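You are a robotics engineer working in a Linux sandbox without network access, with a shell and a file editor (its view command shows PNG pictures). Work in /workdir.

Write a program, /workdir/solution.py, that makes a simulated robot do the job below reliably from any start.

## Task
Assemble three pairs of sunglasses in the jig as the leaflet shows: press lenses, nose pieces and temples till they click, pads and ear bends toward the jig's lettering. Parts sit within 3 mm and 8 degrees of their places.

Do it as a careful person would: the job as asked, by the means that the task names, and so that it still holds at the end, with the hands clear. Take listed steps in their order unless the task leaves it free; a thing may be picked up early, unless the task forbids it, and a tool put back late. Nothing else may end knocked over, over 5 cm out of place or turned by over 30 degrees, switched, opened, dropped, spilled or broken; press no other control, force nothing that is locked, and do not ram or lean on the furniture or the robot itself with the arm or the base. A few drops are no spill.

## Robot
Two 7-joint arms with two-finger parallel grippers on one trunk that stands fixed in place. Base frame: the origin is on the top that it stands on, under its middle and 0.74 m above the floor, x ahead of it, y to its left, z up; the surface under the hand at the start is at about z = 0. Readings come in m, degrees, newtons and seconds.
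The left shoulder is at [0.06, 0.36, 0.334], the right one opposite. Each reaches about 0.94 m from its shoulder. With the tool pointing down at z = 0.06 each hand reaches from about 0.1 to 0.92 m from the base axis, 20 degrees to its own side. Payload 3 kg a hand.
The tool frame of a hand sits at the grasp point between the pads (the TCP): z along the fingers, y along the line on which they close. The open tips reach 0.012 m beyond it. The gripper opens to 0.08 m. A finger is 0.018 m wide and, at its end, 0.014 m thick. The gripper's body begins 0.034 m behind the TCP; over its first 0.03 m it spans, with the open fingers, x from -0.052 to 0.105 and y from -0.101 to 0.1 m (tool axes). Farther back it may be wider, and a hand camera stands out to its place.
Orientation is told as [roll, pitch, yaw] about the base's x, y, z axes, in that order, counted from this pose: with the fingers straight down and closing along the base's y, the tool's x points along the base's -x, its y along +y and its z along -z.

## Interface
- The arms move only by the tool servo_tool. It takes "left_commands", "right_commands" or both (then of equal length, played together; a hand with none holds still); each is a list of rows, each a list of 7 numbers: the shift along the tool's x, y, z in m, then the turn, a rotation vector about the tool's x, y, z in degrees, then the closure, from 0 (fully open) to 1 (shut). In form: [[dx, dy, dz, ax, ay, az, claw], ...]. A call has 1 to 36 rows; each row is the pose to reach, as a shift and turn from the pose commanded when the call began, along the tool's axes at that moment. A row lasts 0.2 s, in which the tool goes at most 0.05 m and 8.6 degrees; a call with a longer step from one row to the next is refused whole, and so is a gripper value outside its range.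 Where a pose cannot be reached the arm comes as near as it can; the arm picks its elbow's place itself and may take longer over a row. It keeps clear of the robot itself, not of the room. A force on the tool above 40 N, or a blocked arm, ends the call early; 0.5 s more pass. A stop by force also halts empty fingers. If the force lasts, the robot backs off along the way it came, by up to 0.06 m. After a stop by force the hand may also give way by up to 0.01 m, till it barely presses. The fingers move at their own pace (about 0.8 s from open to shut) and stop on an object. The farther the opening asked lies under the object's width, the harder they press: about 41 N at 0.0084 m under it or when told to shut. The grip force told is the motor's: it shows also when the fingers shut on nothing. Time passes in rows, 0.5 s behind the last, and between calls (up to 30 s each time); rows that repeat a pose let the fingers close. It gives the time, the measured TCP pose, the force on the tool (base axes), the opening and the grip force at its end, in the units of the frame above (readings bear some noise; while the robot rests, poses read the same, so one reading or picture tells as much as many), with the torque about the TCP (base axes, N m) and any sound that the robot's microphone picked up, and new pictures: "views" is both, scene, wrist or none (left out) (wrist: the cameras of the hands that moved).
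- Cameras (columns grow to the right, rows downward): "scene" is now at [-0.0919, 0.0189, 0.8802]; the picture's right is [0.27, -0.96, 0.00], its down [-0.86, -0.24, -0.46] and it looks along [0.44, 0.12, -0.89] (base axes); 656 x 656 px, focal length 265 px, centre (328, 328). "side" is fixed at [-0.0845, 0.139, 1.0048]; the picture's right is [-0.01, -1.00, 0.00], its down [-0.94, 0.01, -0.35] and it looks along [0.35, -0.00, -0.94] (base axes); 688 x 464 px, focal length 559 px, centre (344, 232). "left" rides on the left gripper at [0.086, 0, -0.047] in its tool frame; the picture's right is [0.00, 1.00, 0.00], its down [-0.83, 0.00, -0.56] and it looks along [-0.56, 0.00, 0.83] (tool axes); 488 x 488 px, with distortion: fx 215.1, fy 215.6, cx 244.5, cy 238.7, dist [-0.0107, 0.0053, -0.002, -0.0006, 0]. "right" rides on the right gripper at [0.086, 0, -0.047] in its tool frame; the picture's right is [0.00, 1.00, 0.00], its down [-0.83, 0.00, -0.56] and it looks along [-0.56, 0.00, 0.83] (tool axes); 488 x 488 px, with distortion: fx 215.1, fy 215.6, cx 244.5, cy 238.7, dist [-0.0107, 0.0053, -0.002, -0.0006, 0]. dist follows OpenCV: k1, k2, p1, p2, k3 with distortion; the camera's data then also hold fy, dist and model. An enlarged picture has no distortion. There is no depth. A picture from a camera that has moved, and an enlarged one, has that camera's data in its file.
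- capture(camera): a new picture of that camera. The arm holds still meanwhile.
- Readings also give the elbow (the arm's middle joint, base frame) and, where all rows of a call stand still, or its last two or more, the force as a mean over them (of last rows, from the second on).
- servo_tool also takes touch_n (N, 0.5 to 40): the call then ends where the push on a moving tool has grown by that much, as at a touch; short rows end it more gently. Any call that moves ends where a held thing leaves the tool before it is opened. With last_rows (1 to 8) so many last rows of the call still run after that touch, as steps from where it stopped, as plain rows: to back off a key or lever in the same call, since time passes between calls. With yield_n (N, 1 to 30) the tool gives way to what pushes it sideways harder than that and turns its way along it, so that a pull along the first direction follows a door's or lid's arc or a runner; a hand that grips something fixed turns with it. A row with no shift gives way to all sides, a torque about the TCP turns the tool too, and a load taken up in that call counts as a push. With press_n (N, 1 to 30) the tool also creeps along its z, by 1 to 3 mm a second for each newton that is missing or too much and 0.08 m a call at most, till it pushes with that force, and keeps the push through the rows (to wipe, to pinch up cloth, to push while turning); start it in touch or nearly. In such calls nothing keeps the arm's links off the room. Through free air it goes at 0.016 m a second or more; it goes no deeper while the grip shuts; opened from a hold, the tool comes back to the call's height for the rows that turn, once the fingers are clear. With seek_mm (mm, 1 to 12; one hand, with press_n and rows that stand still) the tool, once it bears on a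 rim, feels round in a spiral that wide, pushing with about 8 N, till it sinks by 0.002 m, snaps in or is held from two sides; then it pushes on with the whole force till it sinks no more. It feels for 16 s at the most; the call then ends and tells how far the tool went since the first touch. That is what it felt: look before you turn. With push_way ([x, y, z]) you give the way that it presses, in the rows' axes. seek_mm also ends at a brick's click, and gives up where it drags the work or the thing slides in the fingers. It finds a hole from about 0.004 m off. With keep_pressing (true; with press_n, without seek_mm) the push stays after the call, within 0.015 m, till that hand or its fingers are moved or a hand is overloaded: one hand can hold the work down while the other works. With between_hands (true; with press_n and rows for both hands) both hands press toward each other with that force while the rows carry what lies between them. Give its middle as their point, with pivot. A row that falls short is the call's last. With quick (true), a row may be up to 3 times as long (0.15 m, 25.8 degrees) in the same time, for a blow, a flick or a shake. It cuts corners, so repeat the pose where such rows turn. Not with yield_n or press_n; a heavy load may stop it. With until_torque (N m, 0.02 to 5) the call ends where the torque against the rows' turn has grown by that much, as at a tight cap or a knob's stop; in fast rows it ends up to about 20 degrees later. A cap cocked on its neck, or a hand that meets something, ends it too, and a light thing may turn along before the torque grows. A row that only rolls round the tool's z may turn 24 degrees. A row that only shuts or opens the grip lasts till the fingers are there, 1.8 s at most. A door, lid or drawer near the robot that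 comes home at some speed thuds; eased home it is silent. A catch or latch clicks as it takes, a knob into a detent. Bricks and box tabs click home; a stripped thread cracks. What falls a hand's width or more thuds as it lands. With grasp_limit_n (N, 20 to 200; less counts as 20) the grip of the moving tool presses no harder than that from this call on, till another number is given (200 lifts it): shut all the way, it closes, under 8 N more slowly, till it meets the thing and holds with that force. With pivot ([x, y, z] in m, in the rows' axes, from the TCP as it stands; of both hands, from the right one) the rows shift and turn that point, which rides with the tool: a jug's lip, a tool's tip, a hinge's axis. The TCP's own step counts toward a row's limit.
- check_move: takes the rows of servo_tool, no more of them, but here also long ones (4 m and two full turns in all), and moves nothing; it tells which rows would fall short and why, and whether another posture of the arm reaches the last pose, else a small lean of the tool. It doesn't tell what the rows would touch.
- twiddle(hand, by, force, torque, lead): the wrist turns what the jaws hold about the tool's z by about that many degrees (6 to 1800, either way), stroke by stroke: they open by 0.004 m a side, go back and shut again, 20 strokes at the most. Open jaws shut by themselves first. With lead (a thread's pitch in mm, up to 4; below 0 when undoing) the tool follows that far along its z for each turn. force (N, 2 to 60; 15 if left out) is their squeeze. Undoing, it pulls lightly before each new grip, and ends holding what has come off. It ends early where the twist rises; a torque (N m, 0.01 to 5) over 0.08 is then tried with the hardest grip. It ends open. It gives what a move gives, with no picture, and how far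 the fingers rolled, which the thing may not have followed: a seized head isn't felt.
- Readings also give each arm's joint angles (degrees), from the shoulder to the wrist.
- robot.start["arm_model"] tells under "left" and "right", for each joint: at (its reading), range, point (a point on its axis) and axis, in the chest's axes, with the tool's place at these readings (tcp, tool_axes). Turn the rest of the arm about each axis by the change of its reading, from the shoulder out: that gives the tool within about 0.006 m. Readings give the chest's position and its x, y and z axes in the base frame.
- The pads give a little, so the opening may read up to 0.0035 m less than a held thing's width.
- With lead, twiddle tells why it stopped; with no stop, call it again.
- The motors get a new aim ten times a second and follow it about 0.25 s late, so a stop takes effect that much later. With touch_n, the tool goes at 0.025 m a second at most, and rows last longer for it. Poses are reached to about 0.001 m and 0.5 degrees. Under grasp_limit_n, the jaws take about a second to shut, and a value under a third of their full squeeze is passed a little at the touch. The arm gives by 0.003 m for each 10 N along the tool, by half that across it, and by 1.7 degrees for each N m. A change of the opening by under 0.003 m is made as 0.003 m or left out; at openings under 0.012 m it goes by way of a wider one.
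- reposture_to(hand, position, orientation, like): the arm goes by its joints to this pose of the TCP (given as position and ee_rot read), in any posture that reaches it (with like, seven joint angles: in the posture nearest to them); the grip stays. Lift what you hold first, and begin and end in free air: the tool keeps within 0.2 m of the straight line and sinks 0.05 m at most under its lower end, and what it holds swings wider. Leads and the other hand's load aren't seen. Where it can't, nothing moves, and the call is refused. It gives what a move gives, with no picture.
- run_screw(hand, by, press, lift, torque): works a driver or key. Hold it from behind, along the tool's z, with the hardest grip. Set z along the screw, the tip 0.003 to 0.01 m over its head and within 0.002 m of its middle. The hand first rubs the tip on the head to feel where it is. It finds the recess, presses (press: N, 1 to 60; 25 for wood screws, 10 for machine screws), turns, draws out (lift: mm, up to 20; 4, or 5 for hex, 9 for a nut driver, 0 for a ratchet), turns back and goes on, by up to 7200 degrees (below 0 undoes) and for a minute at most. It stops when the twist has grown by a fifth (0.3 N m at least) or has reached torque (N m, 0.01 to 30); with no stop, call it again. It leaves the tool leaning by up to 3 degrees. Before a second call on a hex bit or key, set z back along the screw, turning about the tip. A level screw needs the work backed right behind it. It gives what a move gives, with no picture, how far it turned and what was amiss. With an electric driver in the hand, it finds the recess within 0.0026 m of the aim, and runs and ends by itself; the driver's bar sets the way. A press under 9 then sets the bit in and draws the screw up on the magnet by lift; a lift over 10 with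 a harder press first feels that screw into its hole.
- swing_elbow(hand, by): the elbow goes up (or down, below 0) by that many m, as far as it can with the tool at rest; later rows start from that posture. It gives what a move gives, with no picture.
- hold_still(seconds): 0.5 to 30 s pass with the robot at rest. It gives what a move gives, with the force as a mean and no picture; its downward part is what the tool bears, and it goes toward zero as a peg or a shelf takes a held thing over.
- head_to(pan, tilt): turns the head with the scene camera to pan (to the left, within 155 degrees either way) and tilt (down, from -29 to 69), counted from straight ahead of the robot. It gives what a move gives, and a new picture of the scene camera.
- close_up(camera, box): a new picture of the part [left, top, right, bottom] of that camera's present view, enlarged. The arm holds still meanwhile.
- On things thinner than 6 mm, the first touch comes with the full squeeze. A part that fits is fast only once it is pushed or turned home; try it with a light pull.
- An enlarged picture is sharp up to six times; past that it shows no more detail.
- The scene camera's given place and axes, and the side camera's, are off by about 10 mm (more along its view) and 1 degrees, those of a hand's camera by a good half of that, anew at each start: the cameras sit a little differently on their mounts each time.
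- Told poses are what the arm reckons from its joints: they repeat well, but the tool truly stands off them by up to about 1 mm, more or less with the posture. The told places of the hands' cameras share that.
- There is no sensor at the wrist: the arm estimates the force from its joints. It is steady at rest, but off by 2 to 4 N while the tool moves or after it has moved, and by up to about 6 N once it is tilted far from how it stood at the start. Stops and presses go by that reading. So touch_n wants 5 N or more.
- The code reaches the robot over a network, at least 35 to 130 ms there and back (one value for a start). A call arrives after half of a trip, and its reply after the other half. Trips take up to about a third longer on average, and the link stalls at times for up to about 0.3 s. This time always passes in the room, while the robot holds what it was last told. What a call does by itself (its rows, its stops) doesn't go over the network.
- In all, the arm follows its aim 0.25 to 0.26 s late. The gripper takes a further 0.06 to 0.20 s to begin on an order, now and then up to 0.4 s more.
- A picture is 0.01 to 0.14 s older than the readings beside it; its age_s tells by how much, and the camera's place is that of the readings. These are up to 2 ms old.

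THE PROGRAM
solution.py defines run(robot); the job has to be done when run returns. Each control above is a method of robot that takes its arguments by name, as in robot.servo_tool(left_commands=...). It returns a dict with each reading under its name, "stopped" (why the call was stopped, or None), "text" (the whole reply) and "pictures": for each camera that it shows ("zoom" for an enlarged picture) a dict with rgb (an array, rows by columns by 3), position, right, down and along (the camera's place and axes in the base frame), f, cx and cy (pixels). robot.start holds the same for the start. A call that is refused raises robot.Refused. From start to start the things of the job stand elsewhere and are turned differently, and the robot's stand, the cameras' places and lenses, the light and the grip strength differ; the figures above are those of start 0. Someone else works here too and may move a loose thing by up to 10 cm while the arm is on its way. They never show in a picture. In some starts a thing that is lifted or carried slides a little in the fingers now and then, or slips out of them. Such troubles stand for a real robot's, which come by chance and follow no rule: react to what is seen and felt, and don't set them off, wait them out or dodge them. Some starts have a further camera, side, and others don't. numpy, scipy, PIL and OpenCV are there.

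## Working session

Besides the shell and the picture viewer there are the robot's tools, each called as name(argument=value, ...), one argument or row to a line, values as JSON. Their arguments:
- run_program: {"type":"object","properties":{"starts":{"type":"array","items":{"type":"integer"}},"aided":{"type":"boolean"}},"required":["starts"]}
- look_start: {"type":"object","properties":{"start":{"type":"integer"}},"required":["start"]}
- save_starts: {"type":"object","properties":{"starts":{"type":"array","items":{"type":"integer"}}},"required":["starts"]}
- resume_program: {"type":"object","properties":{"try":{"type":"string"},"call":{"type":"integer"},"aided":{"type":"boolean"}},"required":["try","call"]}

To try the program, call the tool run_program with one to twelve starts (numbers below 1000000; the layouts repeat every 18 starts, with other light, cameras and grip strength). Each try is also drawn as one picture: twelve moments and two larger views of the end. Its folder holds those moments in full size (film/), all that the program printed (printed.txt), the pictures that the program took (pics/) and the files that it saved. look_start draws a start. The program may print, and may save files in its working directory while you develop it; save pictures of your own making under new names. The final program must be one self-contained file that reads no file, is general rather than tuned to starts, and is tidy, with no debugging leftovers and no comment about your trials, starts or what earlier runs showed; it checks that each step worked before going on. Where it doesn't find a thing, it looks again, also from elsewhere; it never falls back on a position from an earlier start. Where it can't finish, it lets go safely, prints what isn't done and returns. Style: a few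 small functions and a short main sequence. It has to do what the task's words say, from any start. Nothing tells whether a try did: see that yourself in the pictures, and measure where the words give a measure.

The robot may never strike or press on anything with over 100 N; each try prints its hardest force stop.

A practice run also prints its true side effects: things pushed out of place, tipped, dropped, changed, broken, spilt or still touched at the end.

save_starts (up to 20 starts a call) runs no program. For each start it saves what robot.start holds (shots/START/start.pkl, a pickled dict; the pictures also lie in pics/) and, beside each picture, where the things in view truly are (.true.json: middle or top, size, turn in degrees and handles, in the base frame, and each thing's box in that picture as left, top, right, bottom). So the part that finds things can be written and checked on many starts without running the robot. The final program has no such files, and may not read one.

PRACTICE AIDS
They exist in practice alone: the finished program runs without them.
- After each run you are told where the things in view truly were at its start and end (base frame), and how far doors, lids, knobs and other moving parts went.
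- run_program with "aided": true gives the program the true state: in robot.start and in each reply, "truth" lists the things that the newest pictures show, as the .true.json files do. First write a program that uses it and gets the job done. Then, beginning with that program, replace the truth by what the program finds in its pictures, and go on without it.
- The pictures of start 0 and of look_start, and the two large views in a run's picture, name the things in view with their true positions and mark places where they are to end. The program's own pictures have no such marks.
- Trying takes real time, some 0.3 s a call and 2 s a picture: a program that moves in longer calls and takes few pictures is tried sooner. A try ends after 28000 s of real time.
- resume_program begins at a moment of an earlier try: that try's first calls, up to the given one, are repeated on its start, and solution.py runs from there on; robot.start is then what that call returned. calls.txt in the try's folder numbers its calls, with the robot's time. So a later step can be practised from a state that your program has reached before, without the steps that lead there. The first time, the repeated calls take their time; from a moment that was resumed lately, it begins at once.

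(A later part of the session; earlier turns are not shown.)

```bash
cd /workdir; cat src/30_vision.py src/40_parts.py
```

```text
# ---------------------------------------------------------------- vision

TRAITS = np.array([[1 / 3, 1, 0], [1 / 3, -1, -1], [1 / 3, 0, 1]], np.float32)


class Picture:
    """An image, its pinhole camera, the colour it gives to grey, and the (shape, pose) pairs in its way."""

    def __init__(self, image, camera, focal, centre, grey=160, blockers=()):
        self.image, self.camera, self.focal, self.centre = image, camera, focal, centre
        self.grey, self.blockers = grey, blockers

    def project(self, points):
        local = (points - place(self.camera)) @ self.camera[:3, :3]
        return local[..., :2] / np.maximum(local[..., 2:], 1) * self.focal + self.centre

    def shows(self, points):
        pixels = self.project(points)
        seen = ((pixels > 3) & (pixels < np.array(self.image.shape[1::-1]) - 4)).all(1)
        for shape, pose in self.blockers:
            seen &= ~shape.hides(apply(inv(pose), points), place(inv(pose) @ self.camera))
        return seen

    def around(self, point, radius, grain):
        """The part round a point, turned to face it and resampled to a grain in mm a pixel."""
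        sight = point - place(self.camera)
        right = unit(np.cross(self.camera[:3, 1], sight))
        axes = np.c_[right, np.cross(unit(sight), right), unit(sight)]
        return self.warped(axes, norm(sight) / grain, np.full(2, radius / grain), np.full(2, int(2 * radius / grain)))

    def warped(self, axes, focal, centre, size):
        """The view from the same place with other axes and another lens."""
        def lens(f, c):
            return np.array([[f, 0, c[0]], [0, f, c[1]], [0, 0, 1]])
        fine = int(np.clip(np.ceil(self.focal / focal), 1, 6))
        mapping = lens(focal * fine, (centre + .5) * fine - .5) @ axes.T @ self.camera[:3, :3]
        image = cv2.warpPerspective(self.image, mapping @ inv(lens(self.focal, self.centre)), tuple(size * fine),
                                    flags=cv2.INTER_LINEAR, borderMode=cv2.BORDER_REPLICATE)
        image = cv2.resize(image, tuple(size), interpolation=cv2.INTER_AREA)
        return Picture(image, frame(place(self.camera), axes), focal, centre, self.grey)

    def from_above(self, point, size, grain):
        """A map of the level square round a point, in which things keep their size wherever they lie."""
        sight = (point - place(self.camera)) @ DOWN[:3, :3] / grain
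        return self.warped(DOWN[:3, :3], sight[2], size / 2 - sight[:2], np.full(2, size))

    def tones(self):
        return cv2.GaussianBlur(np.sqrt(self.image.astype(np.float32)), (0, 0), 0.9)

    def edge_field(self):
        """For each pixel a complex number: how surely an edge runs there, at twice the angle of its normal."""
        tones = self.tones()
        slope = cv2.Sobel(tones, cv2.CV_32F, 1, 0, scale=1 / 8) + 1j * cv2.Sobel(tones, cv2.CV_32F, 0, 1, scale=1 / 8)
        field = (slope ** 2).sum(2)
        strength = np.sqrt(np.abs(field))
        return field / (strength + 1e-6) / (strength + 0.3)


def sample(image, pixels):
    rows, columns = (np.clip(pixels[..., k] + .5, 0, image.shape[1 - k] - 1).astype(int) for k in (1, 0))
    return image[rows, columns]


def seen_outline(shape, pose, picture, count):
    points, along = shape.outline(place(inv(pose) @ picture.camera), count)
    seen = picture.shows(apply(pose, points))
    return points[seen], along[seen]


def edge_pixels(picture, poses, points, along):
    """Where edge points fall in the picture, and their normals there as complex numbers."""
    pixels = picture.project(apply(poses, points))
    tangent = (picture.project(apply(poses, points + along / 10)) - pixels) @ (1, 1j)
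    return pixels, 1j * tangent / (np.abs(tangent) + 1e-9)


def doubt(pose, picture, spread):
    """The covariance of a pose from its spread along and about its axes, and along the line of sight."""
    sight = np.r_[unit(place(inv(pose) @ picture.camera)), 0, 0, 0] * spread[6]
    return np.diag(np.square(spread[:6])) + np.outer(sight, sight)


def climb(shape, guess, pictures, spread, grains, pivot):
    """Improves a rough pose by drawing many round it and following those that best lie on edges."""
    centred = guess @ pivot
    mean, scatter = np.zeros(6), doubt(centred, pictures[0], spread)
    prior, margin = inv(scatter), 2.5 * np.trace(scatter[:3, :3]) ** .5
    pose = guess
    for grain in grains:
        views = []
        for picture in pictures:
            patch = picture.around(apply(pose, shape.middle)[0], 1.1 * shape.radius + margin, grain)
            views.append((patch, patch.edge_field(), seen_outline(shape, pose, picture, 200)))
        for _ in range(4):
            steps = rng.multivariate_normal(mean, scatter, 200)
            poses = centred @ untwist(steps) @ inv(pivot)
            scores = -0.002 * (steps @ prior * steps).sum(1)
            for patch, field, outline in views:
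                pixels, normals = edge_pixels(patch, poses, *outline)
                scores += (sample(field, pixels) * normals.conj() ** 2).real.sum(1) / 150 / len(views)
            best = steps[np.argsort(-scores)[:16]]
            mean, scatter = best.mean(0), 0.7 * np.cov(best.T) + 0.3 * scatter
        pose = centred @ untwist(mean) @ inv(pivot)
    return pose


def nearest_edges(tones, pixels, normals, reach):
    """Along each normal, the distance to the likeliest edge within about reach pixels, and a weight for it."""
    steps = np.arange(-2 * reach - 2, 2 * reach + 2.1, .5)
    line = (pixels @ (1, 1j))[:, None] + normals[:, None] * steps
    values = cv2.remap(tones, line.real.astype(np.float32), line.imag.astype(np.float32), cv2.INTER_CUBIC,
                       borderMode=cv2.BORDER_REPLICATE)
    slope = norm(values[:, 2:] - values[:, :-2], axis=2)
    before, here, after, steps = slope[:, :-2], slope[:, 1:-1], slope[:, 2:], steps[2:-2]
    merit = (here >= before) * (here > after) * np.minimum(here, .6) * np.exp(-(steps / reach) ** 2 / 2)
    best = np.arange(len(merit)), merit.argmax(1)
    nudge = (before - after)[best] / np.minimum((before - 2 * here + after)[best], -1e-9) / 4
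    return steps[best[1]] + np.clip(nudge, -.5, .5), np.clip((merit[best] - .06) / .3, 0, 1)


def polish(shape, guess, pictures, spread, grain, pivot=np.eye(4)):
    """Fits the shape's edges to the nearest edges in the pictures."""
    centred = guess @ pivot
    patches = [picture.around(apply(guess, shape.middle)[0], 1.15 * shape.radius + 5, grain) for picture in pictures]
    tones = [patch.tones() for patch in patches]
    step, prior = np.zeros(6), 3 * inv(doubt(centred, pictures[0], spread))
    for reach in (3, 2.5, 2, 1.5, 1.5):
        poses = centred @ untwist(step + np.eye(7, 6, -1) / 100) @ inv(pivot)
        table = np.zeros((0, 8))
        for picture, patch, tone in zip(pictures, patches, tones):
            pixels, normals = edge_pixels(patch, poses, *seen_outline(shape, poses[0], picture, 400))
            if normals.size:
                slopes = ((pixels[1:] - pixels[0]) @ (1, 1j) * normals[0].conj()).real * 100
                table = np.vstack([table, np.column_stack([*slopes, *nearest_edges(tone, pixels[0], normals[0], reach)])])
        slopes, gaps, weights, change = table[:, :6], table[:, 6], table[:, 7], np.zeros(6)
        for _ in range(6):
            trust = weights / (1 + (2 * (gaps - slopes @ change) / reach) ** 2)
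            change = np.linalg.solve(slopes.T * trust @ slopes + prior, slopes.T * trust @ gaps - prior @ step)
        step += change
    return centred @ untwist(step) @ inv(pivot)


def fit(shape, guess, pictures, spread, grain, pivot=None):
    """The pose near a guess that suits the pictures best. The spread counts at a pivot, or at the shape's middle."""
    pivot = shift(*shape.middle) if pivot is None else pivot
    rough = climb(shape, guess, pictures, spread, (4 * grain, 2.5 * grain, 1.5 * grain), pivot)
    return polish(shape, rough, pictures, spread, grain, pivot)


def support(shape, pose, picture, grain):
    """From 0 to 1, how well the picture shows the shape's edges on all of its sides."""
    patch = picture.around(apply(pose, shape.middle)[0], 1.15 * shape.radius + 5, grain)
    pixels, normals = edge_pixels(patch, pose, *seen_outline(shape, pose, picture, 400))
    if len(pixels) < 30:
        return 0
    gaps, weights = nearest_edges(patch.tones(), pixels, normals, 1.5)
    found = weights / (1 + gaps ** 2) * (np.cos(np.angle(sample(patch.edge_field(), pixels) / normals ** 2)) > .6)
    outward = normals * np.sign(((pixels - patch.centre) @ (1, 1j) / normals).real)
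    sides = (np.angle(outward) / np.pi * 3 + 3).astype(int) % 6
    counts = np.bincount(sides)
    return np.exp(np.average(np.log(np.bincount(sides, found) / (counts + 1e-9) + .02), weights=np.minimum(counts, 12)))


def solve_mount(jig, jig_views, finger_views):
    """The error in a camera's told place, and the jig's pose, from (told camera, fitted pose) pairs."""
    def gaps(view, pose, mount, marks):
        camera, seen = view
        a, b = apply(inv(camera) @ seen, marks), apply(inv(camera @ mount) @ pose, marks)
        return ((a[:, :2] / a[:, 2:] - b[:, :2] / b[:, 2:]) * a[:, 2:]).ravel()

    def residuals(x):
        mount, pose = untwist(x[:6]), jig @ untwist([*x[6:9], 0, 0, x[9]])
        pads = np.vstack([rectangle(0, 0, z, 9, 25) for z in (-5, 12)])
        return np.concatenate([*[gaps(view, pose, mount, rectangle(0, 0, 10, 110, 90)) for view in jig_views],
                               *[4 * gaps(view, np.eye(4), mount, pads) for view in finger_views],
                               x[:6] * np.repeat([.03, .3], 3)])

    x = least_squares(residuals, np.zeros(10), loss='soft_l1', f_scale=.4).x
    return untwist(x[:6]), jig @ untwist([*x[6:9], 0, 0, x[9]])


def skin_colours(shape, pose, picture, count=150):
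    points = apply(pose, shape.skin(place(inv(pose) @ picture.camera), count))
    return sample(picture.image, picture.project(points[picture.shows(points)]))


def traits(colours, grey):
    """The logarithms of brightness, redness and blueness."""
    return np.log(colours / grey + .03).astype(np.float32) @ TRAITS


def likeness(colours, grey, tint):
    """How well colours suit a tint, which is a mean and a spread of their traits."""
    return np.exp(-(((traits(colours, grey) - tint[0]) / tint[1]) ** 2).sum(-1) / 2).astype(np.float32)


def silhouette(picture, tint):
    """A picture of only those patches that have a tint's hue, without the edges that show through them."""
    found = traits(cv2.GaussianBlur(picture.image, (0, 0), .7), picture.grey)
    hue = found @ (0, 1, 1j) / complex(*tint[0][1:])
    share = np.clip([3 * hue.real - .6, 2 - np.abs(np.angle(hue)) / .45, 3 + 4 * (tint[0][0] - found[..., 0])], 0, 1).prod(0)
    image = 160 * np.exp(share[..., None] * (tint[0] @ inv(TRAITS)))
    return Picture(image.astype(np.uint8), picture.camera, picture.focal, picture.centre, 160, picture.blockers)


def correlate(spectrum, pixels, values):
    """The mean of a map times the values at some pixels, for every shift of those pixels."""
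    template = np.zeros(spectrum.shape, np.complex64)
    columns, rows = np.round(pixels - len(spectrum) / 2).astype(int).T
    np.add.at(template, (rows, columns), values / len(pixels))
    return spectrum * fft.fft2(template).conj()


def matches(shape, tint, attitudes, picture, point, reach, grain):
    """Rough poses within reach of a point, from the best match of outline and colour on."""
    size = fft.next_fast_len(int(2 * (reach + 1.3 * shape.radius) / grain))
    view = picture.from_above(point, size, grain)
    edges = fft.fft2(view.edge_field().astype(np.complex64))
    colour = fft.fft2(likeness(view.image, picture.grey, tint))
    surround = correlate(colour, view.project(oval(*point, shape.radius, shape.radius)), -.4)
    poses, scores = frame(point) @ np.array(attitudes) @ shift(*-shape.middle), []
    for pose in poses:
        eye = place(inv(pose) @ view.camera)
        pixels, normals = edge_pixels(view, pose, *shape.outline(eye, int(12 * shape.radius / grain)))
        inside = correlate(colour, view.project(apply(pose, shape.skin(eye, 100))), .6)
        scores.append(fft.ifft2(correlate(edges, pixels, normals ** 2) + inside + surround).real)
    best, choice = np.max(scores, 0), np.argmax(scores, 0)
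    rows, columns = np.nonzero(best == cv2.dilate(best, np.ones((9, 9))))
    offsets = np.c_[size / 2 - columns, rows - size / 2, 0 * rows] * grain
    return [frame(offsets[k]) @ poses[choice[rows[k], columns[k]]] for k in np.argsort(-best[rows, columns])
            if np.abs(offsets[k]).max() <= reach]


# ---------------------------------------------------------------- the parts and their grips

Grip = namedtuple('Grip', 'pose opening width cost rough', defaults=[False])
Seat = namedtuple('Seat', 'kind colour place')
TILTS = range(-40, 41, 10)


def tip_drop(tilt):
    """How far the rounded fingertips reach below the middle of the pads when the hand leans."""
    sine, cosine = np.sin(np.radians(abs(tilt))), np.cos(np.radians(tilt))
    return max(x * sine + z * cosine for x, z in ((5.5, 9), (7.9, 7.6), (8.8, 5.7)))


def grips(tips, opening, width, cost=0, tilts=TILTS):
    """Grips that close along the y of a frame, with the fingertips just down to its origin."""
    return [Grip(tips @ shift(z=tip_drop(tilt)) @ turn('y', tilt) @ turn('z', flip) @ DOWN @ shift(z=-3),
                 opening, width, cost + abs(tilt) / 40) for tilt in tilts for flip in (0, 180)]


def yaws(step, stop=360, rest=np.eye(4)):
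    return list(turns('z', range(0, stop, step)) @ rest)


def tilted(attitudes, tilts, asides):
    """Four groups of attitudes that are tilted, toward the four sides."""
    return [[turn('yz', tilt, way + aside) @ turn('z', -way - aside) @ attitude
             for tilt, aside, attitude in product(tilts, asides, attitudes)] for way in range(0, 360, 90)]


@dataclass(eq=False)
class Kind:
    """A sort of part."""
    name: str
    count: int
    shape: Shape
    tint: tuple
    attitudes: list                 # groups of ways in which it may lie
    grips: list
    twins: tuple = (np.eye(4),)     # turns that leave it the same
    flips: tuple = (np.eye(4),)     # turns that only leave it looking the same
    rests: tuple = (np.eye(4),)     # how it can be laid down
    leans: tuple = (0,)             # how far from level it may come to its seat
    grain: float = .45              # mm a pixel for fitting
    sure: float = .27               # the merit from which a sighting counts
    force: float = 22               # of the grip
    slack: float = 3                # how far above a grip the fingers may stop
    gap: float = 3.5                # how far above its seat it may touch

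    def __post_init__(self):
        self.cloud = self.shape.cloud(2)
        self.hull = self.cloud[ConvexHull(self.cloud).vertices]
        self.box = np.array([[self.cloud.min(0), self.cloud.max(0)]])


class Part:
    def __init__(self, kind, pose, merit):
        self.kind, self.pose, self.merit, self.seat, self.tries = kind, pose, merit, None, 0

    def middle(self):
        return apply(self.pose, self.kind.shape.middle)[0]

    def cloud(self):
        return apply(self.pose, self.kind.cloud)

    def stands(self):
        return np.ptp(self.cloud()[:, 2]) > 125

    def rough_grips(self):
        """Grips across the part as it lies, from all sides. They serve to move it but may let it turn."""
        found = []
        for yaw in yaws(10, 180):
            points = apply(inv(yaw), self.cloud())
            a, b = (points[np.abs(points[:, 1] - end(points[:, 1])) < .7].mean(0) for end in (np.min, np.max))
            if abs(b[0] - a[0]) < 13 and abs(b[2] - a[2]) < 5 and b[1] - a[1] < 60:
                for depth in (1, 3):
                    tips = inv(self.pose) @ yaw @ shift(*(a + b) / 2) @ shift(z=-abs(b[2] - a[2]) / 2 - depth)
                    found += grips(tips, b[1] - a[1] + 9, b[1] - a[1], 3 + abs(b[0] - a[0]) / 8 + 1 / depth,
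                                   (-54, -46, -35, -24, -12, 0, 12, 24, 35, 46, 54))
        return [grip._replace(rough=True) for grip in found]


def front_kind(colour, tint):
    lens = LENSES[colour]
    bridge = 23.2 if colour == 'black' else 27.5
    choices = grips(shift(z=1.2), 52, bridge) + grips(shift(z=2.8), 52, bridge, 1.5)
    for side in (-1, 1):
        choices += grips(shift(0, 33 * side, 1.5) @ turn('z', 90), 2 * lens[0] + 18, 2 * lens[0] + 7, 2.5)
        choices += grips(shift(8, 67 * side, 6) @ turn('z', 90), 24, 12, 3.5)
        inner, outer = (oval(0, 33 * side, 1.2, *lens, offset, 12) for offset in (-1.3, 4))
        for a, b in zip(inner, outer):
            if abs(a[0]) > 1:
                heading = np.degrees(np.arctan2(a[0] - b[0], b[1] - a[1]))
                choices += grips(frame((a + b) / 2) @ turn('z', heading), 15, 5, 4, range(-40, 41, 20))
    return Kind(f'{colour} front', 1, front_shape(lens), tint, [yaws(5)], choices, gap=2.5)


def lens_kind(colour, name, tint):
    half_x, half_y, _ = LENSES[colour]
    choices = grips(shift(z=-.5), 2 * half_y + 12, 2 * half_y - 1, 2)
    for aside, height, cost in ((0, -.5, 0), (0, .6, 3), (-4, .3, 4), (4, .3, 4)):
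        choices += grips(shift(0, aside, height) @ turn('z', 90), 2 * half_x + 12, 2 * half_x - 1, cost)
    flat = yaws(180 if half_x == half_y else 30, 180)
    return Kind(f'{name} lens', 2, lens_shape(LENSES[colour]), tint, [flat, *tilted(flat, (30, 55), (-30, 0, 30))], choices,
                twins=yaws(20 if half_x == half_y else 180), leans=(0, -6, 6), sure=.36, slack=1.5, gap=7)


def nose_kind():
    choices, flips = [], [np.eye(4), turn('x', 180)]
    for side in (-1, 1):
        across = turn('z', -17.6 * side) @ shift(-8, -4.05 * side)
        choices += grips(across @ shift(z=-2.8), 30, 19) + grips(across, 26, 19, 1.5)
    sideways = turn('zx', -17.6, 90)
    attitudes = [yaws(15), yaws(15, rest=sideways) + yaws(20, rest=turn('y', -90)), *tilted(yaws(15), [30], [0])]
    return Kind('nose piece', 3, nose_shape(), ((.25, .02, -.01), (.35, .08, .08)), attitudes, choices,
                flips=flips, rests=[*flips, *sideways @ flips], grain=.23, sure=.24)


def temple_kind(colour, tint):
    choices = [grip for x, z, cost in ((-4, 94, 0), (-8, 101, .5), (-12.5, 107, 1))
               for grip in grips(shift(x, 0, z), 22, 4.5, cost, range(-50, 51, 10))]
    rests = [turn('x', 90), turn('x', -90)]
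    for rest, (z, width, cost) in product(rests, ((80, 6.2, 4), (62, 6.9, 4.5), (44, 8, 5))):
        choices += grips(shift(z=z) @ inv(rest) @ shift(z=-1.4) @ turn('z', 90), 20, width, cost)
    return Kind(f'{colour} temple', 2, temple_shape(), tint, [yaws(4, rest=rest) for rest in rests], choices,
                rests=rests, sure=.2, force=200, gap=4)


FRONT = {'cream': front_kind('cream', ((-.08, .08, -.16), (.4, .1, .1))),
         'red': front_kind('red', ((-1.1, 1.05, -.08), (.5, .35, .2))),
         'black': front_kind('black', ((-1.6, .1, -.1), (.5, .2, .2)))}
TEMPLE = {'cream': temple_kind('cream', ((-.25, .12, -.2), (.4, .08, .09))),
          'red': temple_kind('red', ((-1.2, .95, -.22), (.5, .35, .22))),
          'black': temple_kind('black', ((-1.55, .2, -.25), (.5, .18, .25)))}
LENS = {'cream': lens_kind('cream', 'blue', ((-.8, -.25, .7), (.45, .3, .35))),
        'red': lens_kind('red', 'brown', ((-1.15, .5, -.55), (.45, .2, .28))),
        'black': lens_kind('black', 'green', ((-1, -.45, -.4), (.45, .25, .25)))}
NOSE = nose_kind()
KINDS = [*FRONT.values(), *LENS.values(), NOSE, *TEMPLE.values()]
STEPS = [[Seat(FRONT[c], c, (row, 0, 13)) for c, row in ROWS.items()],
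         [Seat(LENS[c], c, (row, y, 15.6)) for c, row in ROWS.items() for y in (-33, 33)],
         [Seat(NOSE, c, (row + 8, 0, 23.8)) for c, row in ROWS.items()],
         [Seat(TEMPLE[c], c, (row + 8, y, 25.4)) for c, row in ROWS.items() for y in (-66.5, 66.5)]]


def merit(kind, pose, pictures):
    """From 0 to 1, how well the pictures show a part of this kind at a pose."""
    marks = []
    for picture in pictures:
        colours = skin_colours(kind.shape, pose, picture)
        suits = likeness(colours, picture.grey, kind.tint).sum() / max(len(colours), 10)
        marks.append(support(kind.shape, pose, picture, max(kind.grain, .35)) * suits ** .5)
    return np.prod(marks) ** (1 / len(marks))


def sightings(kind, pictures, point, reach, count, guesses=()):
    """The likeliest parts of a kind within reach of a point, the best first."""
    shape, seeds, found = kind.shape, [(pose, pictures) for pose in guesses], []
    for picture, attitudes in product(pictures, kind.attitudes):
        rough = matches(shape, kind.tint, attitudes, picture, np.r_[point[:2], 14], reach, 4 * kind.grain)
        views = sorted(pictures, key=lambda other: other is not picture)
        seeds += [(pose, views) for pose in rough[:count + 6] if picture.shows(apply(pose, shape.middle))[0]][:count]
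    for (pose, views), tilt in product(seeds, (1.5, 15)):
        if likeness(skin_colours(shape, pose, views[0]), views[0].grey, kind.tint).sum() > 10:
            pose = fit(shape, pose, views, (2, 2, 2, tilt, tilt, 8, 7), max(kind.grain, .35))
            way_up = guesses[0][:3, 2] if guesses else UP
            pose = max(pose @ kind.flips, key=lambda flipped: flipped[:3, 2] @ way_up)
            found.append(Part(kind, pose, merit(kind, pose, pictures)))
    return sorted(found, key=lambda part: -part.merit)
```

```bash
cd /workdir; cat src/50_arm.py src/60_plan.py
```

```text
# ---------------------------------------------------------------- the arms

class Mishap(Exception):
    """A step did not go as meant."""


class Gone(Mishap):
    """A part is no longer where it was."""

    def __init__(self, part, how):
        super().__init__(f'a {part.kind.name} {how}')
        self.part = part


class Chain:
    """The kinematics of one arm."""

    def __init__(self, start, name):
        model = start['arm_model'][name]
        chest = frame(np.multiply(start['chest position'], 1000), np.transpose(start['chest axes']))
        self.points = apply(chest, np.multiply(model['point'], 1000))
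        self.axes = unit(model['axis'] @ chest[:3, :3].T)
        self.tool = chest @ frame(np.multiply(model['tcp'], 1000), np.transpose(model['tool_axes']))
        self.rest = np.array(model['at'])
        self.low, self.high = np.transpose(model['range']) + [[4], [-4]]

    def forward(self, joints):
        """For rows of joint angles: the tool's poses, and points on and directions of the joints' axes."""
        turns = Rotation.from_rotvec((self.axes * (joints - self.rest)[:, :, None]).reshape(-1, 3), degrees=True)
        axes, offset, points, ways = np.eye(3)[None].repeat(len(joints), 0), 0, [], []
        for point, axis, rotation in zip(self.points, self.axes, turns.as_matrix().reshape(-1, 7, 3, 3).swapaxes(0, 1)):
            points.append(axes @ point + offset)
            ways.append(axes @ axis)
            axes = axes @ rotation
            offset = points[-1] - axes @ point
        return frame(offset, axes) @ self.tool, np.stack(points, 1), np.stack(ways, 1)

    def solve(self, pose, joints, rounds=30):
        """Moves rows of joint angles toward a tool pose. Returns them, and which of them reach it."""
        for _ in range(rounds):
            tools, points, ways = self.forward(joints)
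            angles = Rotation.from_matrix(pose[:3, :3] @ tools[:, :3, :3].swapaxes(1, 2)).as_rotvec()
            errors = np.c_[place(pose) - place(tools), 200 * angles]
            if np.abs(errors).max() < .5:
                break
            effects = np.concatenate([np.cross(ways, place(tools)[:, None] - points), 200 * ways], 2)
            weights = np.tile([1, 1, .3, 1, 1, 1, 1], (len(joints), 1))
            for _ in range(2):
                weighted = effects * weights[:, :, None]
                pulls = np.linalg.solve(weighted.swapaxes(1, 2) @ effects + 100 * np.eye(6), errors[:, :, None])
                steps = np.degrees(weighted @ pulls)[:, :, 0]
                weights = np.where(np.where(steps < 0, joints <= self.low, joints >= self.high), .001, weights)
            joints = np.clip(joints + steps / np.maximum(1, np.abs(steps).max(1)[:, None] / 25), self.low, self.high)
        return joints, np.abs(errors).max(1) < 1

    def postures(self, pose):
        """Rows of joint angles that reach a tool pose."""
        sign, (x, y, _) = self.axes[0, 2], place(pose) - self.points[0]
        bends = [(0, 0, 40), (25, 0, 40), (-25, 0, 40), (0, 70, 15), (0, -70, 15)]
        bends += [(elbow, wrist, -15) for elbow in (-30, 0, 30) for wrist in (-140, 140)]
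        seeds = np.array([(sign * np.degrees(np.arctan2(y, x)), 10, a, 130, b, c, 0) for a, b, c in bends])
        roll = inv(self.forward(seeds)[0]) @ pose
        seeds[:, 6] = (sign * np.degrees(np.arctan2(roll[:, 1, 0] - roll[:, 0, 1], roll[:, 0, 0] + roll[:, 1, 1]))
                       + 225) % 360 - 225
        joints, reached = self.solve(pose, seeds)
        return joints[reached]

    def strain(self, joints):
        """How awkward postures are: twisted, or near the joints' ends."""
        room = np.minimum(joints - self.low, self.high - joints)
        return np.abs(joints[:, 4]) / 100 + np.abs(joints[:, 2]) / 60 + np.maximum(0, 1.5 - room / 8).sum(1)

    def bones(self, joints):
        """Points from the elbow to the wrist, for rows of joint angles."""
        tools, points, _ = self.forward(joints)
        return np.stack([points[:, 2], *np.linspace(points[:, 3], points[:, 4], 5), points[:, 6] - 107 * tools[:, :3, 2],
                         points[:, 6]], 1)


def hand_boxes(narrow, wide):
    """The room that the hand takes with its jaws between two openings, as low and high corners in the tool frame."""
    boxes = [(-24, -105, -100, 24, 105, -32), (-36, -50, -110, 36, 50, -42), (-48, -48, -200, 48, 48, -97),
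             (-56, -19, -88, -28, 19, -40), (30, -21, -103, 113, 21, -42)]
    for half, inner, outer, back, tip in ((5.5, 0, 14.5, 0, 12), (8.8, 0, 15, -7, 9.5), (10, 8, 21, -16, -6),
                                          (10.5, 13, 27, -37, -16)):
        near, far = narrow / 2 + inner, wide / 2 + outer
        boxes += [(-half, near, back, half, far, tip), (-half, -far, back, half, -near, tip)]
    return np.reshape(boxes, (-1, 2, 3))


HAND = Shape(*[box(*corners.T.ravel()) for corners in hand_boxes(0, 80)]).cloud(15)
BALL = 70 * unit(Shape(box(-1, 1, -1, 1, -1, 1)).cloud(.5))


def camera_pose(shot):
    axes = Rotation.from_matrix(np.transpose([shot['right'], shot['down'], shot['along']])).as_matrix()
    return frame(np.multiply(shot['position'], 1000), axes)


class Arm:
    """One arm with its gripper and camera."""

    def __init__(self, robot, name):
        self.robot, self.name, self.chain = robot, name, Chain(robot.start, name)
        self.lens = robot.start['pictures'][name]
        self.mount, self.grey, self.claw, self.snapped = np.eye(4), 160, 0, False
        self.held, self.grip, self.origin, self.failures = None, None, None, []
        self.read(robot.start)
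        self.aim, self.camera = self.pose, inv(self.pose) @ camera_pose(self.lens)
        self.base = self.chain.points[0, :2]
        self.foot = Shape(solid(lathe(*self.base, [(90, 0), (90, 420)]))).cloud(15)
        self.parking = shift(350, self.base[1], 700) @ DOWN
        postures = self.chain.postures(self.parking)
        self.parked = postures[self.chain.strain(postures).argmin()]

    def read(self, reply):
        position, angles = np.multiply(reply[f'{self.name}_position'], 1000), reply[f'{self.name}_ee_rot']
        self.pose, self.joints = frame(position) @ turn('xyz', *angles) @ DOWN, np.array(reply[f'{self.name}_joint angles'])
        self.width, self.push = reply[f'{self.name}_gripper_width'] * 1000, reply[f'{self.name}_contact_force'][2]
        self.snapped |= 'snap' in reply['text']
        if self.held:
            self.held.pose = self.pose @ inv(self.grip.pose)
            if self.width < self.grip.width - (6 if self.grip.rough else 2.5) or 'left the tool' in reply['text']:
                part, self.held, self.aim = self.held, None, self.pose
                raise Gone(part, 'slipped out of the fingers')
        return reply

    def body(self, joints):
        """Points on the arm and its hand in a posture."""
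        bones, tool = self.chain.bones(joints[None])[0], self.chain.forward(joints[None])[0][0]
        bones = np.vstack([np.linspace(self.chain.points[0], bones[0], 5), bones])
        return np.vstack([self.foot, *bones[:, None] + BALL, apply(tool, HAND)])

    def play(self, poses, **options):
        """Leads the tool through poses, one a row."""
        rows = np.c_[twist(inv(self.aim) @ np.array(poses)) / ([1000] * 3 + [1] * 3), np.full(len(poses), self.claw)]
        reply = self.read(self.robot.servo_tool(**{f'{self.name}_commands': rows.tolist()}, **options))
        strayed = reply['stopped'] or norm(place(poses[-1]) - place(self.pose)) > 1.5
        self.aim = self.pose if strayed else poses[-1]
        return reply

    def glide(self, goal, step=12, **options):
        """Moves the tool in a straight line."""
        way = twist(inv(self.aim) @ goal)
        count = int(np.clip(np.ceil(max(norm(way[:3]) / step, norm(way[3:]) / 4)), 1, 35))
        return self.play([*self.aim @ untwist(np.linspace(0, way, count + 1)[1:]), goal], **options)

    def lower(self, goal):
        """Moves over a pose, then gently down to it or to a touch on the way. Returns how far above it the tool ends."""
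        self.glide(shift(z=self.aim[2, 3] - goal[2, 3]) @ goal)
        if self.aim[2, 3] - goal[2, 3] < 25 or not self.glide(shift(z=18) @ goal, 4, touch_n=8)['stopped']:
            self.glide(goal, 1.2, touch_n=6)
        return self.pose[2, 3] - goal[2, 3]

    def rise(self, height):
        """Lifts the tool straight up to a height."""
        for _ in range(2):
            if self.pose[2, 3] < height - 3:
                self.glide(shift(z=height - self.aim[2, 3]) @ self.aim, 8)

    def jaws(self, opening, **options):
        claw = float(np.clip(1 - opening / 80, 0, 1))
        if claw != self.claw or options:
            self.claw = claw
            self.play([self.aim] * 2, **options)

    def press(self):
        """Pushes down harder and harder, then eases off. Tells whether something snapped."""
        way = (-self.aim[2, :3]).tolist()
        pushes = [(0, dict(press_n=force, push_way=way)) for force in (12, 18, 24, 30)] + [(1.2, {}), (1, {}), (4, {})]
        for depth, options in pushes:
            if self.snapped or self.play([shift(z=-depth) @ self.aim] * 4, **options)['stopped']:
                break
        if self.push > 8:
            self.glide(shift(z=(self.push - 4) / 3) @ self.aim, 1.5)
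        return self.snapped

    def swing(self, joints, pose=None):
        """Goes by the joints to a posture, or leads the tool along the same way. Tells whether it got there."""
        pose = self.chain.forward(joints[None])[0][0] if pose is None else pose
        angles = Rotation.from_matrix((pose @ DOWN)[:3, :3]).as_euler('xyz', degrees=True)
        try:
            reply = self.read(self.robot.reposture_to(hand=self.name, position=(place(pose) / 1000).tolist(),
                                                      orientation=angles.tolist(), like=joints.tolist()))
            self.aim = self.pose if reply['stopped'] else pose
        except self.robot.Refused:
            if np.abs(joints - self.joints)[[2, 4]].max() > 35:
                return False
            reply = self.play([*self.chain.forward(np.linspace(self.joints, joints, 31)[1:-1])[0], pose, pose])
        if reply['stopped']:
            self.failures.append(pose)
            raise Mishap(f'the {self.name} arm was stopped on its way')
        return norm(place(self.pose) - place(pose)) < 5

    def outline(self):
        """The hand as a (shape, pose) pair."""
        return Shape(*finger_solids(self.width), box(-21, 21, -102, 102, -100, -36)), self.pose

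    def snap(self, point=None, radius=0, blockers=()):
        """An enlarged picture of what lies within a radius of a point, or of the whole view."""
        lens, size = self.lens, len(self.lens['rgb'])
        corner, side = np.zeros(2), size
        if point is not None:
            local = apply(inv(self.pose @ self.camera @ self.mount), point)[0]
            side = np.clip(2 * lens['f'] * radius * norm(local) / local[2] ** 2, size / 6, size)
            corner = np.clip(local[:2] / local[2] * lens['f'] + (lens['cx'], lens['cy']) - side / 2, 0, size - side)
        shot = self.robot.close_up(camera=self.name, box=[int(v) for v in (*corner, *corner + side)])['pictures']['zoom']
        return Picture(shot['rgb'], camera_pose(shot) @ self.mount, shot['f'], np.array([shot['cx'], shot['cy']]) - .5,
                       self.grey, [self.outline(), *blockers])


# ---------------------------------------------------------------- planning

Stop = namedtuple('Stop', 'arm pose hover joints')
CORNERS = np.indices((2, 2, 2)).reshape(3, -1).T
PALM = np.vstack([low + CORNERS[1::2] * (high - low) for low, high in hand_boxes(0, 0)[:5]])


def clearance(poses, boxes, obstacles, cap=15):
    """For each pose of some boxes, their distance from the table and from obstacle points, up to a cap."""
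    room = np.full(len(poses), float(cap))
    for low, high in boxes:
        corners = apply(poses, low + CORNERS * (high - low)).reshape(len(poses), 8, 3)
        room = np.minimum(room, corners[:, :, 2].min(1))
        near = obstacles
        for axis in (2, 1, 0):
            near = near[(near[:, axis] > corners[..., axis].min() - cap) & (near[:, axis] < corners[..., axis].max() + cap)]
        if len(near):
            beyond = np.abs(apply(shift(*-(low + high) / 2) @ inv(poses), near)) - (high - low) / 2
            room = np.minimum(room, (norm(np.maximum(beyond, 0), axis=2) + np.minimum(beyond.max(2), 0)).min(1))
    return room


class Room:
    """The free room round one arm, among obstacle points."""

    def __init__(self, arm, obstacles):
        self.arm, self.points = arm, obstacles
        self.tall = KDTree(obstacles[(obstacles[:, 2] > 23) & (norm(obstacles[:, :2] - arm.base, axis=1) > 95)])

    def around_arm(self, joints):
        """For each row of joint angles, the distance of the elbow, forearm and wrist from everything."""
        bones = self.arm.chain.bones(joints)
        return np.minimum(bones[:, :, 2] - 25, self.tall.query(bones, distance_upper_bound=80)[0]).min(1) - 58

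    def around_hand(self, poses, cap=15):
        """For each tool pose, the distance of the hand as it is now, with its load, from everything."""
        arm = self.arm
        room = clearance(poses, hand_boxes(arm.width, arm.width), self.points, cap)
        if arm.held:
            room = np.minimum(room, clearance(poses @ inv(arm.grip.pose), arm.held.kind.box, self.points, cap))
        return room

    def along(self, path):
        """For each row of joint angles, the distances of the hand with its load and of the arm from everything."""
        pieces = np.array_split(self.arm.chain.forward(path)[0], len(path) // 10 + 1)
        return np.c_[np.concatenate([self.around_hand(poses) for poses in pieces]), self.around_arm(path)]

    def posture(self, pose, hover, joints_before):
        """The cheapest (cost, Stop) that lets the arm go straight between a hover pose and a pose."""
        chain = self.arm.chain
        high = chain.postures(hover) if norm(place(pose) - chain.points[0]) < 1000 else []
        if not len(high):
            return None
        low, usable = chain.solve(pose, high)
        room = self.around_arm(np.vstack([high, low])).reshape(2, -1).min(0)
        usable &= (np.abs(high - low).max(1) < 40) & (room > 0) & (np.abs(low[:, 2]) < 45)
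        costs = (chain.strain(high) + chain.strain(low)) / 2 + np.abs(high - joints_before).max(1) / 300
        costs = np.where(usable, costs + np.maximum(0, 1 - room / 20), np.inf)
        return (costs.min(), Stop(self.arm, pose, hover, high[costs.argmin()])) if usable.any() else None

    def approach(self, pose, hand, joints_before, load=None, load_pose=None):
        """The cheapest (cost, Stop) for coming straight down to a pose with the boxes of a hand and of its load."""
        points = self.points[norm(self.points[:, :2] - place(pose)[:2], axis=1) < 240]
        snugness = clearance(pose[None], hand, points, 4)[0]
        if snugness < .2:
            return None
        line = frame(np.outer(np.arange(8, 210, 8), UP))
        way = room = clearance(line @ pose, hand, points)
        if load is not None:
            way = np.minimum(way, clearance(line @ load_pose, load, points[points[:, 2] > max(35, place(pose)[2] - 20)]))
            room = np.minimum(room, clearance(line @ load_pose, load, points))
        room = np.where(np.minimum.accumulate(way) > .2, room, 0)[4:]
        heights = np.nonzero(room > np.clip(room.max() - 1, 5, 12))[0] + 4
        offer = self.posture(pose, line[heights[0]] @ pose, joints_before) if len(heights) else None
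        return offer and (offer[0] + heights[0] / 15 + max(0, 2 - snugness) / 2, offer[1])


def cheapest(options, price, enough=4):
    """Prices (estimate, option) pairs, the most hopeful first. Returns the best (cost, result), or None."""
    offers = []
    for estimate, option in sorted(options, key=first):
        if len(offers) >= enough or estimate >= min(map(first, offers), default=np.inf):
            break
        if offer := price(*option):
            offers.append((estimate + offer[0], offer[1]))
    return min(offers, key=first, default=None)


def reach_estimate(arm, poses):
    """A rough cost of tool poses, from their lean, their distances from the shoulders and the failures near them."""
    own, other = (norm(place(poses)[..., :2] - arm.base * (1, side), axis=-1) for side in (1, -1))
    failures = sum((norm(place(poses - old), axis=-1) < 30) & (norm((poses - old)[..., :3, :3], axis=(-2, -1)) < .4)
                   for old in arm.failures)
    awkward = np.maximum(0, 330 - own) / 50 + np.maximum(0, own - 680) / 80 + np.maximum(0, 300 - other) / 100
    lean = angle(-poses[..., :3, 2], UP)
    return np.where((lean < 57) & (lowest(poses, PALM) > 0), lean / 25 + awkward + 3 * failures, np.inf)


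def waypoints(route, step):
    """The postures along a route after its first, at most a step apart in each joint but the last."""
    counts = np.ceil(np.abs(np.diff(route, axis=0) * ([1] * 6 + [.6])).max(1) / step + 1e-9).astype(int)
    return np.vstack([np.linspace(a, b, count + 1)[1:] for a, b, count in zip(route, route[1:], counts)])


def stepping_stones(arm, goal):
    """Yields postures to go by on the way to a goal, the plainest first."""
    def lifted(joints, height):
        pose = arm.chain.forward(joints[None])[0][0]
        return arm.chain.solve(shift(z=max(0, height - pose[2, 3])) @ pose, joints[None], 8)[0][0]

    for height in (100, 160, 230, 320, 420):
        yield from (lifted(joints, height) for joints in (arm.joints, goal, (arm.joints + goal) / 2))
    for _ in range(300):
        blend = rng.dirichlet((.5, .5, .2)) @ (arm.joints, goal, arm.parked) + rng.normal(size=7) * rng.uniform(3, 25)
        yield lifted(np.clip(blend, arm.chain.low, arm.chain.high), rng.uniform(50, 400))


def find_route(room, goal, plain=True):
    """A list of postures that leads clear of everything from the arm's present one to a goal, or None."""
    def clear(a, b):
        return all((room.along(waypoints([a, b], step)) > need).all() for step in (8, 1.5))

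    start = room.arm.joints
    need = np.minimum(room.along(np.array([start, goal])).min(0) - 3, 10)
    if plain and clear(start, goal):
        return [start, goal]
    trees = [[start]], [[goal]]
    for stone in islice(stepping_stones(room.arm, goal), 0 if plain else 15, None):
        nearest = [sorted(tree, key=lambda path: norm(path[-1] - stone) + 40 * len(path))[:3] for tree in trees]
        links = [next((path + [stone] for path in paths if clear(path[-1], stone)), None) for paths in nearest]
        if all(links):
            return links[0] + links[1][-2::-1]
        for tree, link in zip(trees, links):
            tree += [link] if link else []
    return None


def travel(stop, room):
    """Takes the arm to the stop's hover pose by a way that is clear of the obstacles."""
    for plain in (True, False, False):
        route = find_route(room, stop.joints, plain)
        if route and all(stop.arm.swing(joints) for joints in waypoints(route, 45)[:-1]):
            if stop.arm.swing(stop.joints, stop.hover):
                return
    stop.arm.failures.append(stop.pose)
    raise Mishap(f'the {stop.arm.name} arm found no way')
```

```bash
cd /workdir; cat src/70_cell.py
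```

```text
# ---------------------------------------------------------------- looking about

POLE = Shape(solid(lathe(-20, 0, [(75, 0), (75, 900)]))).cloud(15)
SPOTS = [(x, y, 14) for y in range(-375, 376, 150) for x in (-200, -50, 100)]
SPOTS += [(250, y, 14) for y in (375, 225, -225, -375)] + [(x, 510, 14) for x in (-200, -50, 100, 250)]
SPOTS += [(-330, y, 14) for y in range(-375, 511, 150)]


class Cell:
    """The two arms, and what is known of the things before them. One arm works while the other is parked."""

    def __init__(self, robot):
        self.arms = [Arm(robot, name) for name in ('left', 'right')]
        self.arm, self.jig, self.leaflet, self.fixtures = None, None, None, np.zeros((0, 3))
        self.parts = []

    def room(self, arm, passed=None):
        """The room that an arm has, once the other one has made way if it can."""
        clouds, other = [part.cloud() for part in self.parts if part not in (passed, arm.held)], self.other(arm)
        body = other.body(other.parked if other is self.arm and not other.held else other.joints)
        return Room(arm, np.vstack([self.fixtures, POLE, *clouds, arm.foot, body]))

    def other(self, arm):
        return self.arms[arm is self.arms[0]]

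    def blockers(self, passed=None):
        """The tall things that may hide something, as (shape, pose) pairs."""
        temples = [(part.kind.shape, part.pose) for part in self.parts
                   if part.stands() and part not in (passed, self.arm.held)]
        return [(LEAFLET, self.jig @ self.leaflet), (HOLDERS, self.jig), *temples]

    def park(self, arm):
        travel(Stop(arm, arm.parking, arm.parking, arm.parked), self.room(arm))

    def go(self, stop):
        if self.arm and stop.arm is not self.arm:
            self.park(self.arm)
        self.arm = stop.arm
        travel(stop, self.room(stop.arm))

    def switch_cost(self, arm):
        return 0 if arm is self.arm else 1.5

    def viewpoint(self, point, radius, distance, slant=0, heading=None, unlike=(), arms=None, turning=150):
        """A stop from which a camera sees a ball: at about a slant and a heading, and unlike some pictures."""
        options, room = [], cache(self.room)
        for arm, yaw, pitch, aside in product(arms or self.arms, yaws(45), (-15, 0, 17, 34), (0, -17, -34)):
            attitude = yaw @ turn('y', pitch) @ DOWN
            camera = attitude @ arm.camera @ arm.mount
            sight = (camera @ turn('x', -aside))[:3, 2]
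            pose = frame(point - distance * sight - place(camera)) @ attitude
            if abs(aside) + np.degrees(np.arctan(radius / distance)) < 47:
                cost = sum(8 * np.exp(-(angle(sight, point - place(other.camera)) / 25) ** 2) for other in unlike)
                cost += abs(angle(-sight, UP) - slant) / 20 + norm(twist(inv(arm.pose) @ pose)[3:]) / turning
                cost += 0 if heading is None else angle(sight * (1, 1, 0), heading) / 30 - 4 * sight[2]
                options.append((cost + reach_estimate(arm, pose) + self.switch_cost(arm), (arm, pose)))

        def price(arm, pose):
            return room(arm).around_hand(pose[None], 30)[0] > 25 and room(arm).posture(pose, pose, arm.joints)

        if offer := cheapest(options, price):
            return offer[1]
        raise Mishap('no camera can be brought to a place')

    def look(self, point, radius, distance, passed=None, **wishes):
        """Brings a camera to a ball and takes a picture of it. A view that cannot be reached gives way to another."""
        try:
            self.go(self.viewpoint(point, radius, distance, **wishes))
        except Mishap:
            self.go(self.viewpoint(point, radius, distance, **wishes))
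        return self.arm.snap(point, radius, self.blockers(passed))

    def glance(self, point, radius, line):
        """A picture of a ball along a level line, taken by the idle arm while the working one stays."""
        arm = self.other(self.arm)
        heading = line * np.sign(line[:2] @ (point[:2] - arm.base))
        try:
            travel(self.viewpoint(point, radius, 340, 50, heading, arms=[arm]), self.room(arm))
            return arm.snap(point, radius, [*self.blockers(), self.arm.outline()])
        finally:
            self.park(arm)

    def set_jig(self, pose):
        self.jig = pose
        cloud = np.vstack([STATION.cloud(3), HOLDERS.cloud(3), SURROUNDINGS.cloud(15), apply(self.leaflet, LEAFLET.cloud(6))])
        self.fixtures = apply(pose, cloud[cloud[:, 2] > 1])

    def find_station(self):
        """Finds the jig with its trays, and the leaflet behind it, in views from high up."""
        pictures, found = [], []
        for y in (100, -100, 300, -300):
            point = np.array([430, y, 10])
            self.go(self.viewpoint(point, 500, 550))
            pictures.append(self.arm.snap())
            for pose in matches(STATION, (0, 9), yaws(4), pictures[-1], point, 350, 4)[:3]:
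                pose = fit(STATION, pose, pictures[-1:], (6, 6, 6, 1, 1, 2, 6), 2)
                found.append((support(STATION, pose, pictures[-1], 2), pose))
            mark, pose = max(found, key=first)
            if mark > .45 and y < 0:
                break
        if mark < .3:
            raise Mishap('the jig was not found')
        sheets = [fit(SHEET, pose @ shift(x, y), pictures, (8, 15, .1, .1, .1, 3, 0), 2, np.eye(4))
                  for x, y in product((145, 170), range(-140, 141, 35))]
        sheet = max(sheets, key=lambda sheet: sum(support(SHEET, sheet, picture, 2) for picture in pictures))
        self.leaflet = level(inv(pose) @ sheet, 0)
        self.set_jig(level(pose, 0))
        self.parts = [Part(TEMPLE['cream'], self.jig @ slot, 0) for slot in RACK]

    def calibrate(self, arm):
        """Finds how a hand's camera truly sits, from views of the jig and of the fingers."""
        pictures, views, greys = [], [], []
        while len(views) < 6 and len(pictures) < 9:
            pictures.append(self.look(place(self.jig), 175, 290, slant=30, unlike=pictures, arms=[arm]))
            pose = fit(JIG, self.jig, pictures[-1:], (8, 8, 8, 1, 1, 1, 4), .8)
            pose = polish(JIG, pose, pictures[-1:], (10, 10, 10, 3, 3, 3, 0), .55)
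            if support(JIG, pose, pictures[-1], .55) > .5:
                views.append((pictures[-1].camera, pose))
                greys.append(np.median(skin_colours(NESTS, pose, pictures[-1]), 0))
        if len(views) < 4:
            raise Mishap(f'the {arm.name} camera does not show the jig')
        mount, _ = solve_mount(self.jig, views, [])
        arm.jaws(30)
        picture, fingers = arm.snap(place(arm.pose), 30), Shape(*finger_solids(30))
        picture.camera, picture.blockers = inv(arm.pose) @ picture.camera, []
        pose = fit(fingers, picture.camera @ inv(picture.camera @ mount), [picture], (1, 1, 1, 1, 1, 1, 0), .2)
        pose = polish(fingers, pose, [picture], (5, 5, 5, 2, 2, 2, 0), .15)
        arm.mount, jig = solve_mount(self.jig, views, [(picture.camera, pose)])
        arm.grey = np.median(greys, 0)
        arm.jaws(80)
        self.set_jig(jig)

    def read_rack(self):
        """Tells which temples stand in the rack."""
        middle, pictures = apply(self.jig, HOLDERS.middle + (0, 10, 60))[0], []
        for _ in range(2):
            pictures.append(self.look(middle, 150, 320, slant=45, unlike=pictures))
            pictures[-1].blockers = pictures[-1].blockers[:3]
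        self.parts = [part for part in self.parts if part.seat or not part.stands()]
        for slot in RACK:
            pose = fit(TEMPLE['cream'].shape, self.jig @ slot, pictures, (.4, .4, .3, .7, .7, .7, 0), .6, np.eye(4))
            part = max((Part(kind, pose, merit(kind, pose, pictures)) for kind in TEMPLE.values()), key=lambda part: part.merit)
            if part.merit > part.kind.sure:
                self.parts.append(part)

    def is_known(self, found, passed=None):
        return any(part.kind is found.kind and part is not passed and norm(part.middle() - found.middle()) < 10
                   for part in self.parts)

    def buries(self, part):
        """Tells whether a part would stick in the jig or in a tray."""
        points = apply(inv(self.jig), part.cloud()[::4]) + 2.5 * UP
        return STATION.hides(points, points.mean(0) + 3000 * UP).mean() > .1

    def inspect(self, part):
        """Measures a lying part from two sides. Tells whether it was there."""
        kind, middle, pictures = part.kind, part.middle(), []
        for _ in range(2):
            pictures.append(self.look(middle, kind.shape.radius + 22, 170 + kind.shape.radius, part,
                                      slant=15, unlike=pictures, turning=40 if pictures else 150))
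        if kind in LENS.values() and norm(middle - place(self.jig)) < 150:
            pictures += [silhouette(picture, kind.tint) for picture in pictures]
        found = sightings(kind, pictures, middle, 20, 1, [part.pose])
        found = [new for new in found if new.merit > kind.sure and not self.is_known(new, part) and not self.buries(new)]
        if found:
            part.pose, part.merit = found[0].pose, found[0].merit
        return bool(found)

    def missing(self):
        return [kind for kind in KINDS if sum(part.kind is kind for part in self.parts) < kind.count]

    def scan(self, spot):
        """Looks for the missing parts round a spot, and more closely at those that are unclear or tilted."""
        picture = self.look(spot, 165, 380)
        for kind in self.missing():
            doubted = []
            for part in sightings(kind, [picture], spot, 80, kind.count):
                fresh = all(norm(part.middle() - middle) > 15 for middle in doubted) and not self.is_known(part)
                if fresh and part.merit > .6 * kind.sure and kind in self.missing():
                    doubted.append(part.middle())
                    if part.merit > 1.4 * kind.sure and abs(part.pose[2, 2]) > .95 or self.inspect(part):
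                        self.parts.append(part)

    def search(self, near=None):
        """Looks over the table, from near a point on, until all parts are known."""
        if set(self.missing()) & set(TEMPLE.values()):
            self.read_rack()
        spots = apply(self.jig, SPOTS)
        for spot in spots if near is None else spots[np.argsort(norm(spots - near, axis=1))]:
            if self.missing() and spot[0] > 0:
                with suppress(Mishap):
                    self.scan(spot)

    def prepare(self):
        for arm in self.arms:
            arm.rise(450)
        for arm in self.arms:
            self.park(arm)
        self.find_station()
        for arm in sorted(self.arms, key=self.switch_cost):
            self.calibrate(arm)
        self.search()
```

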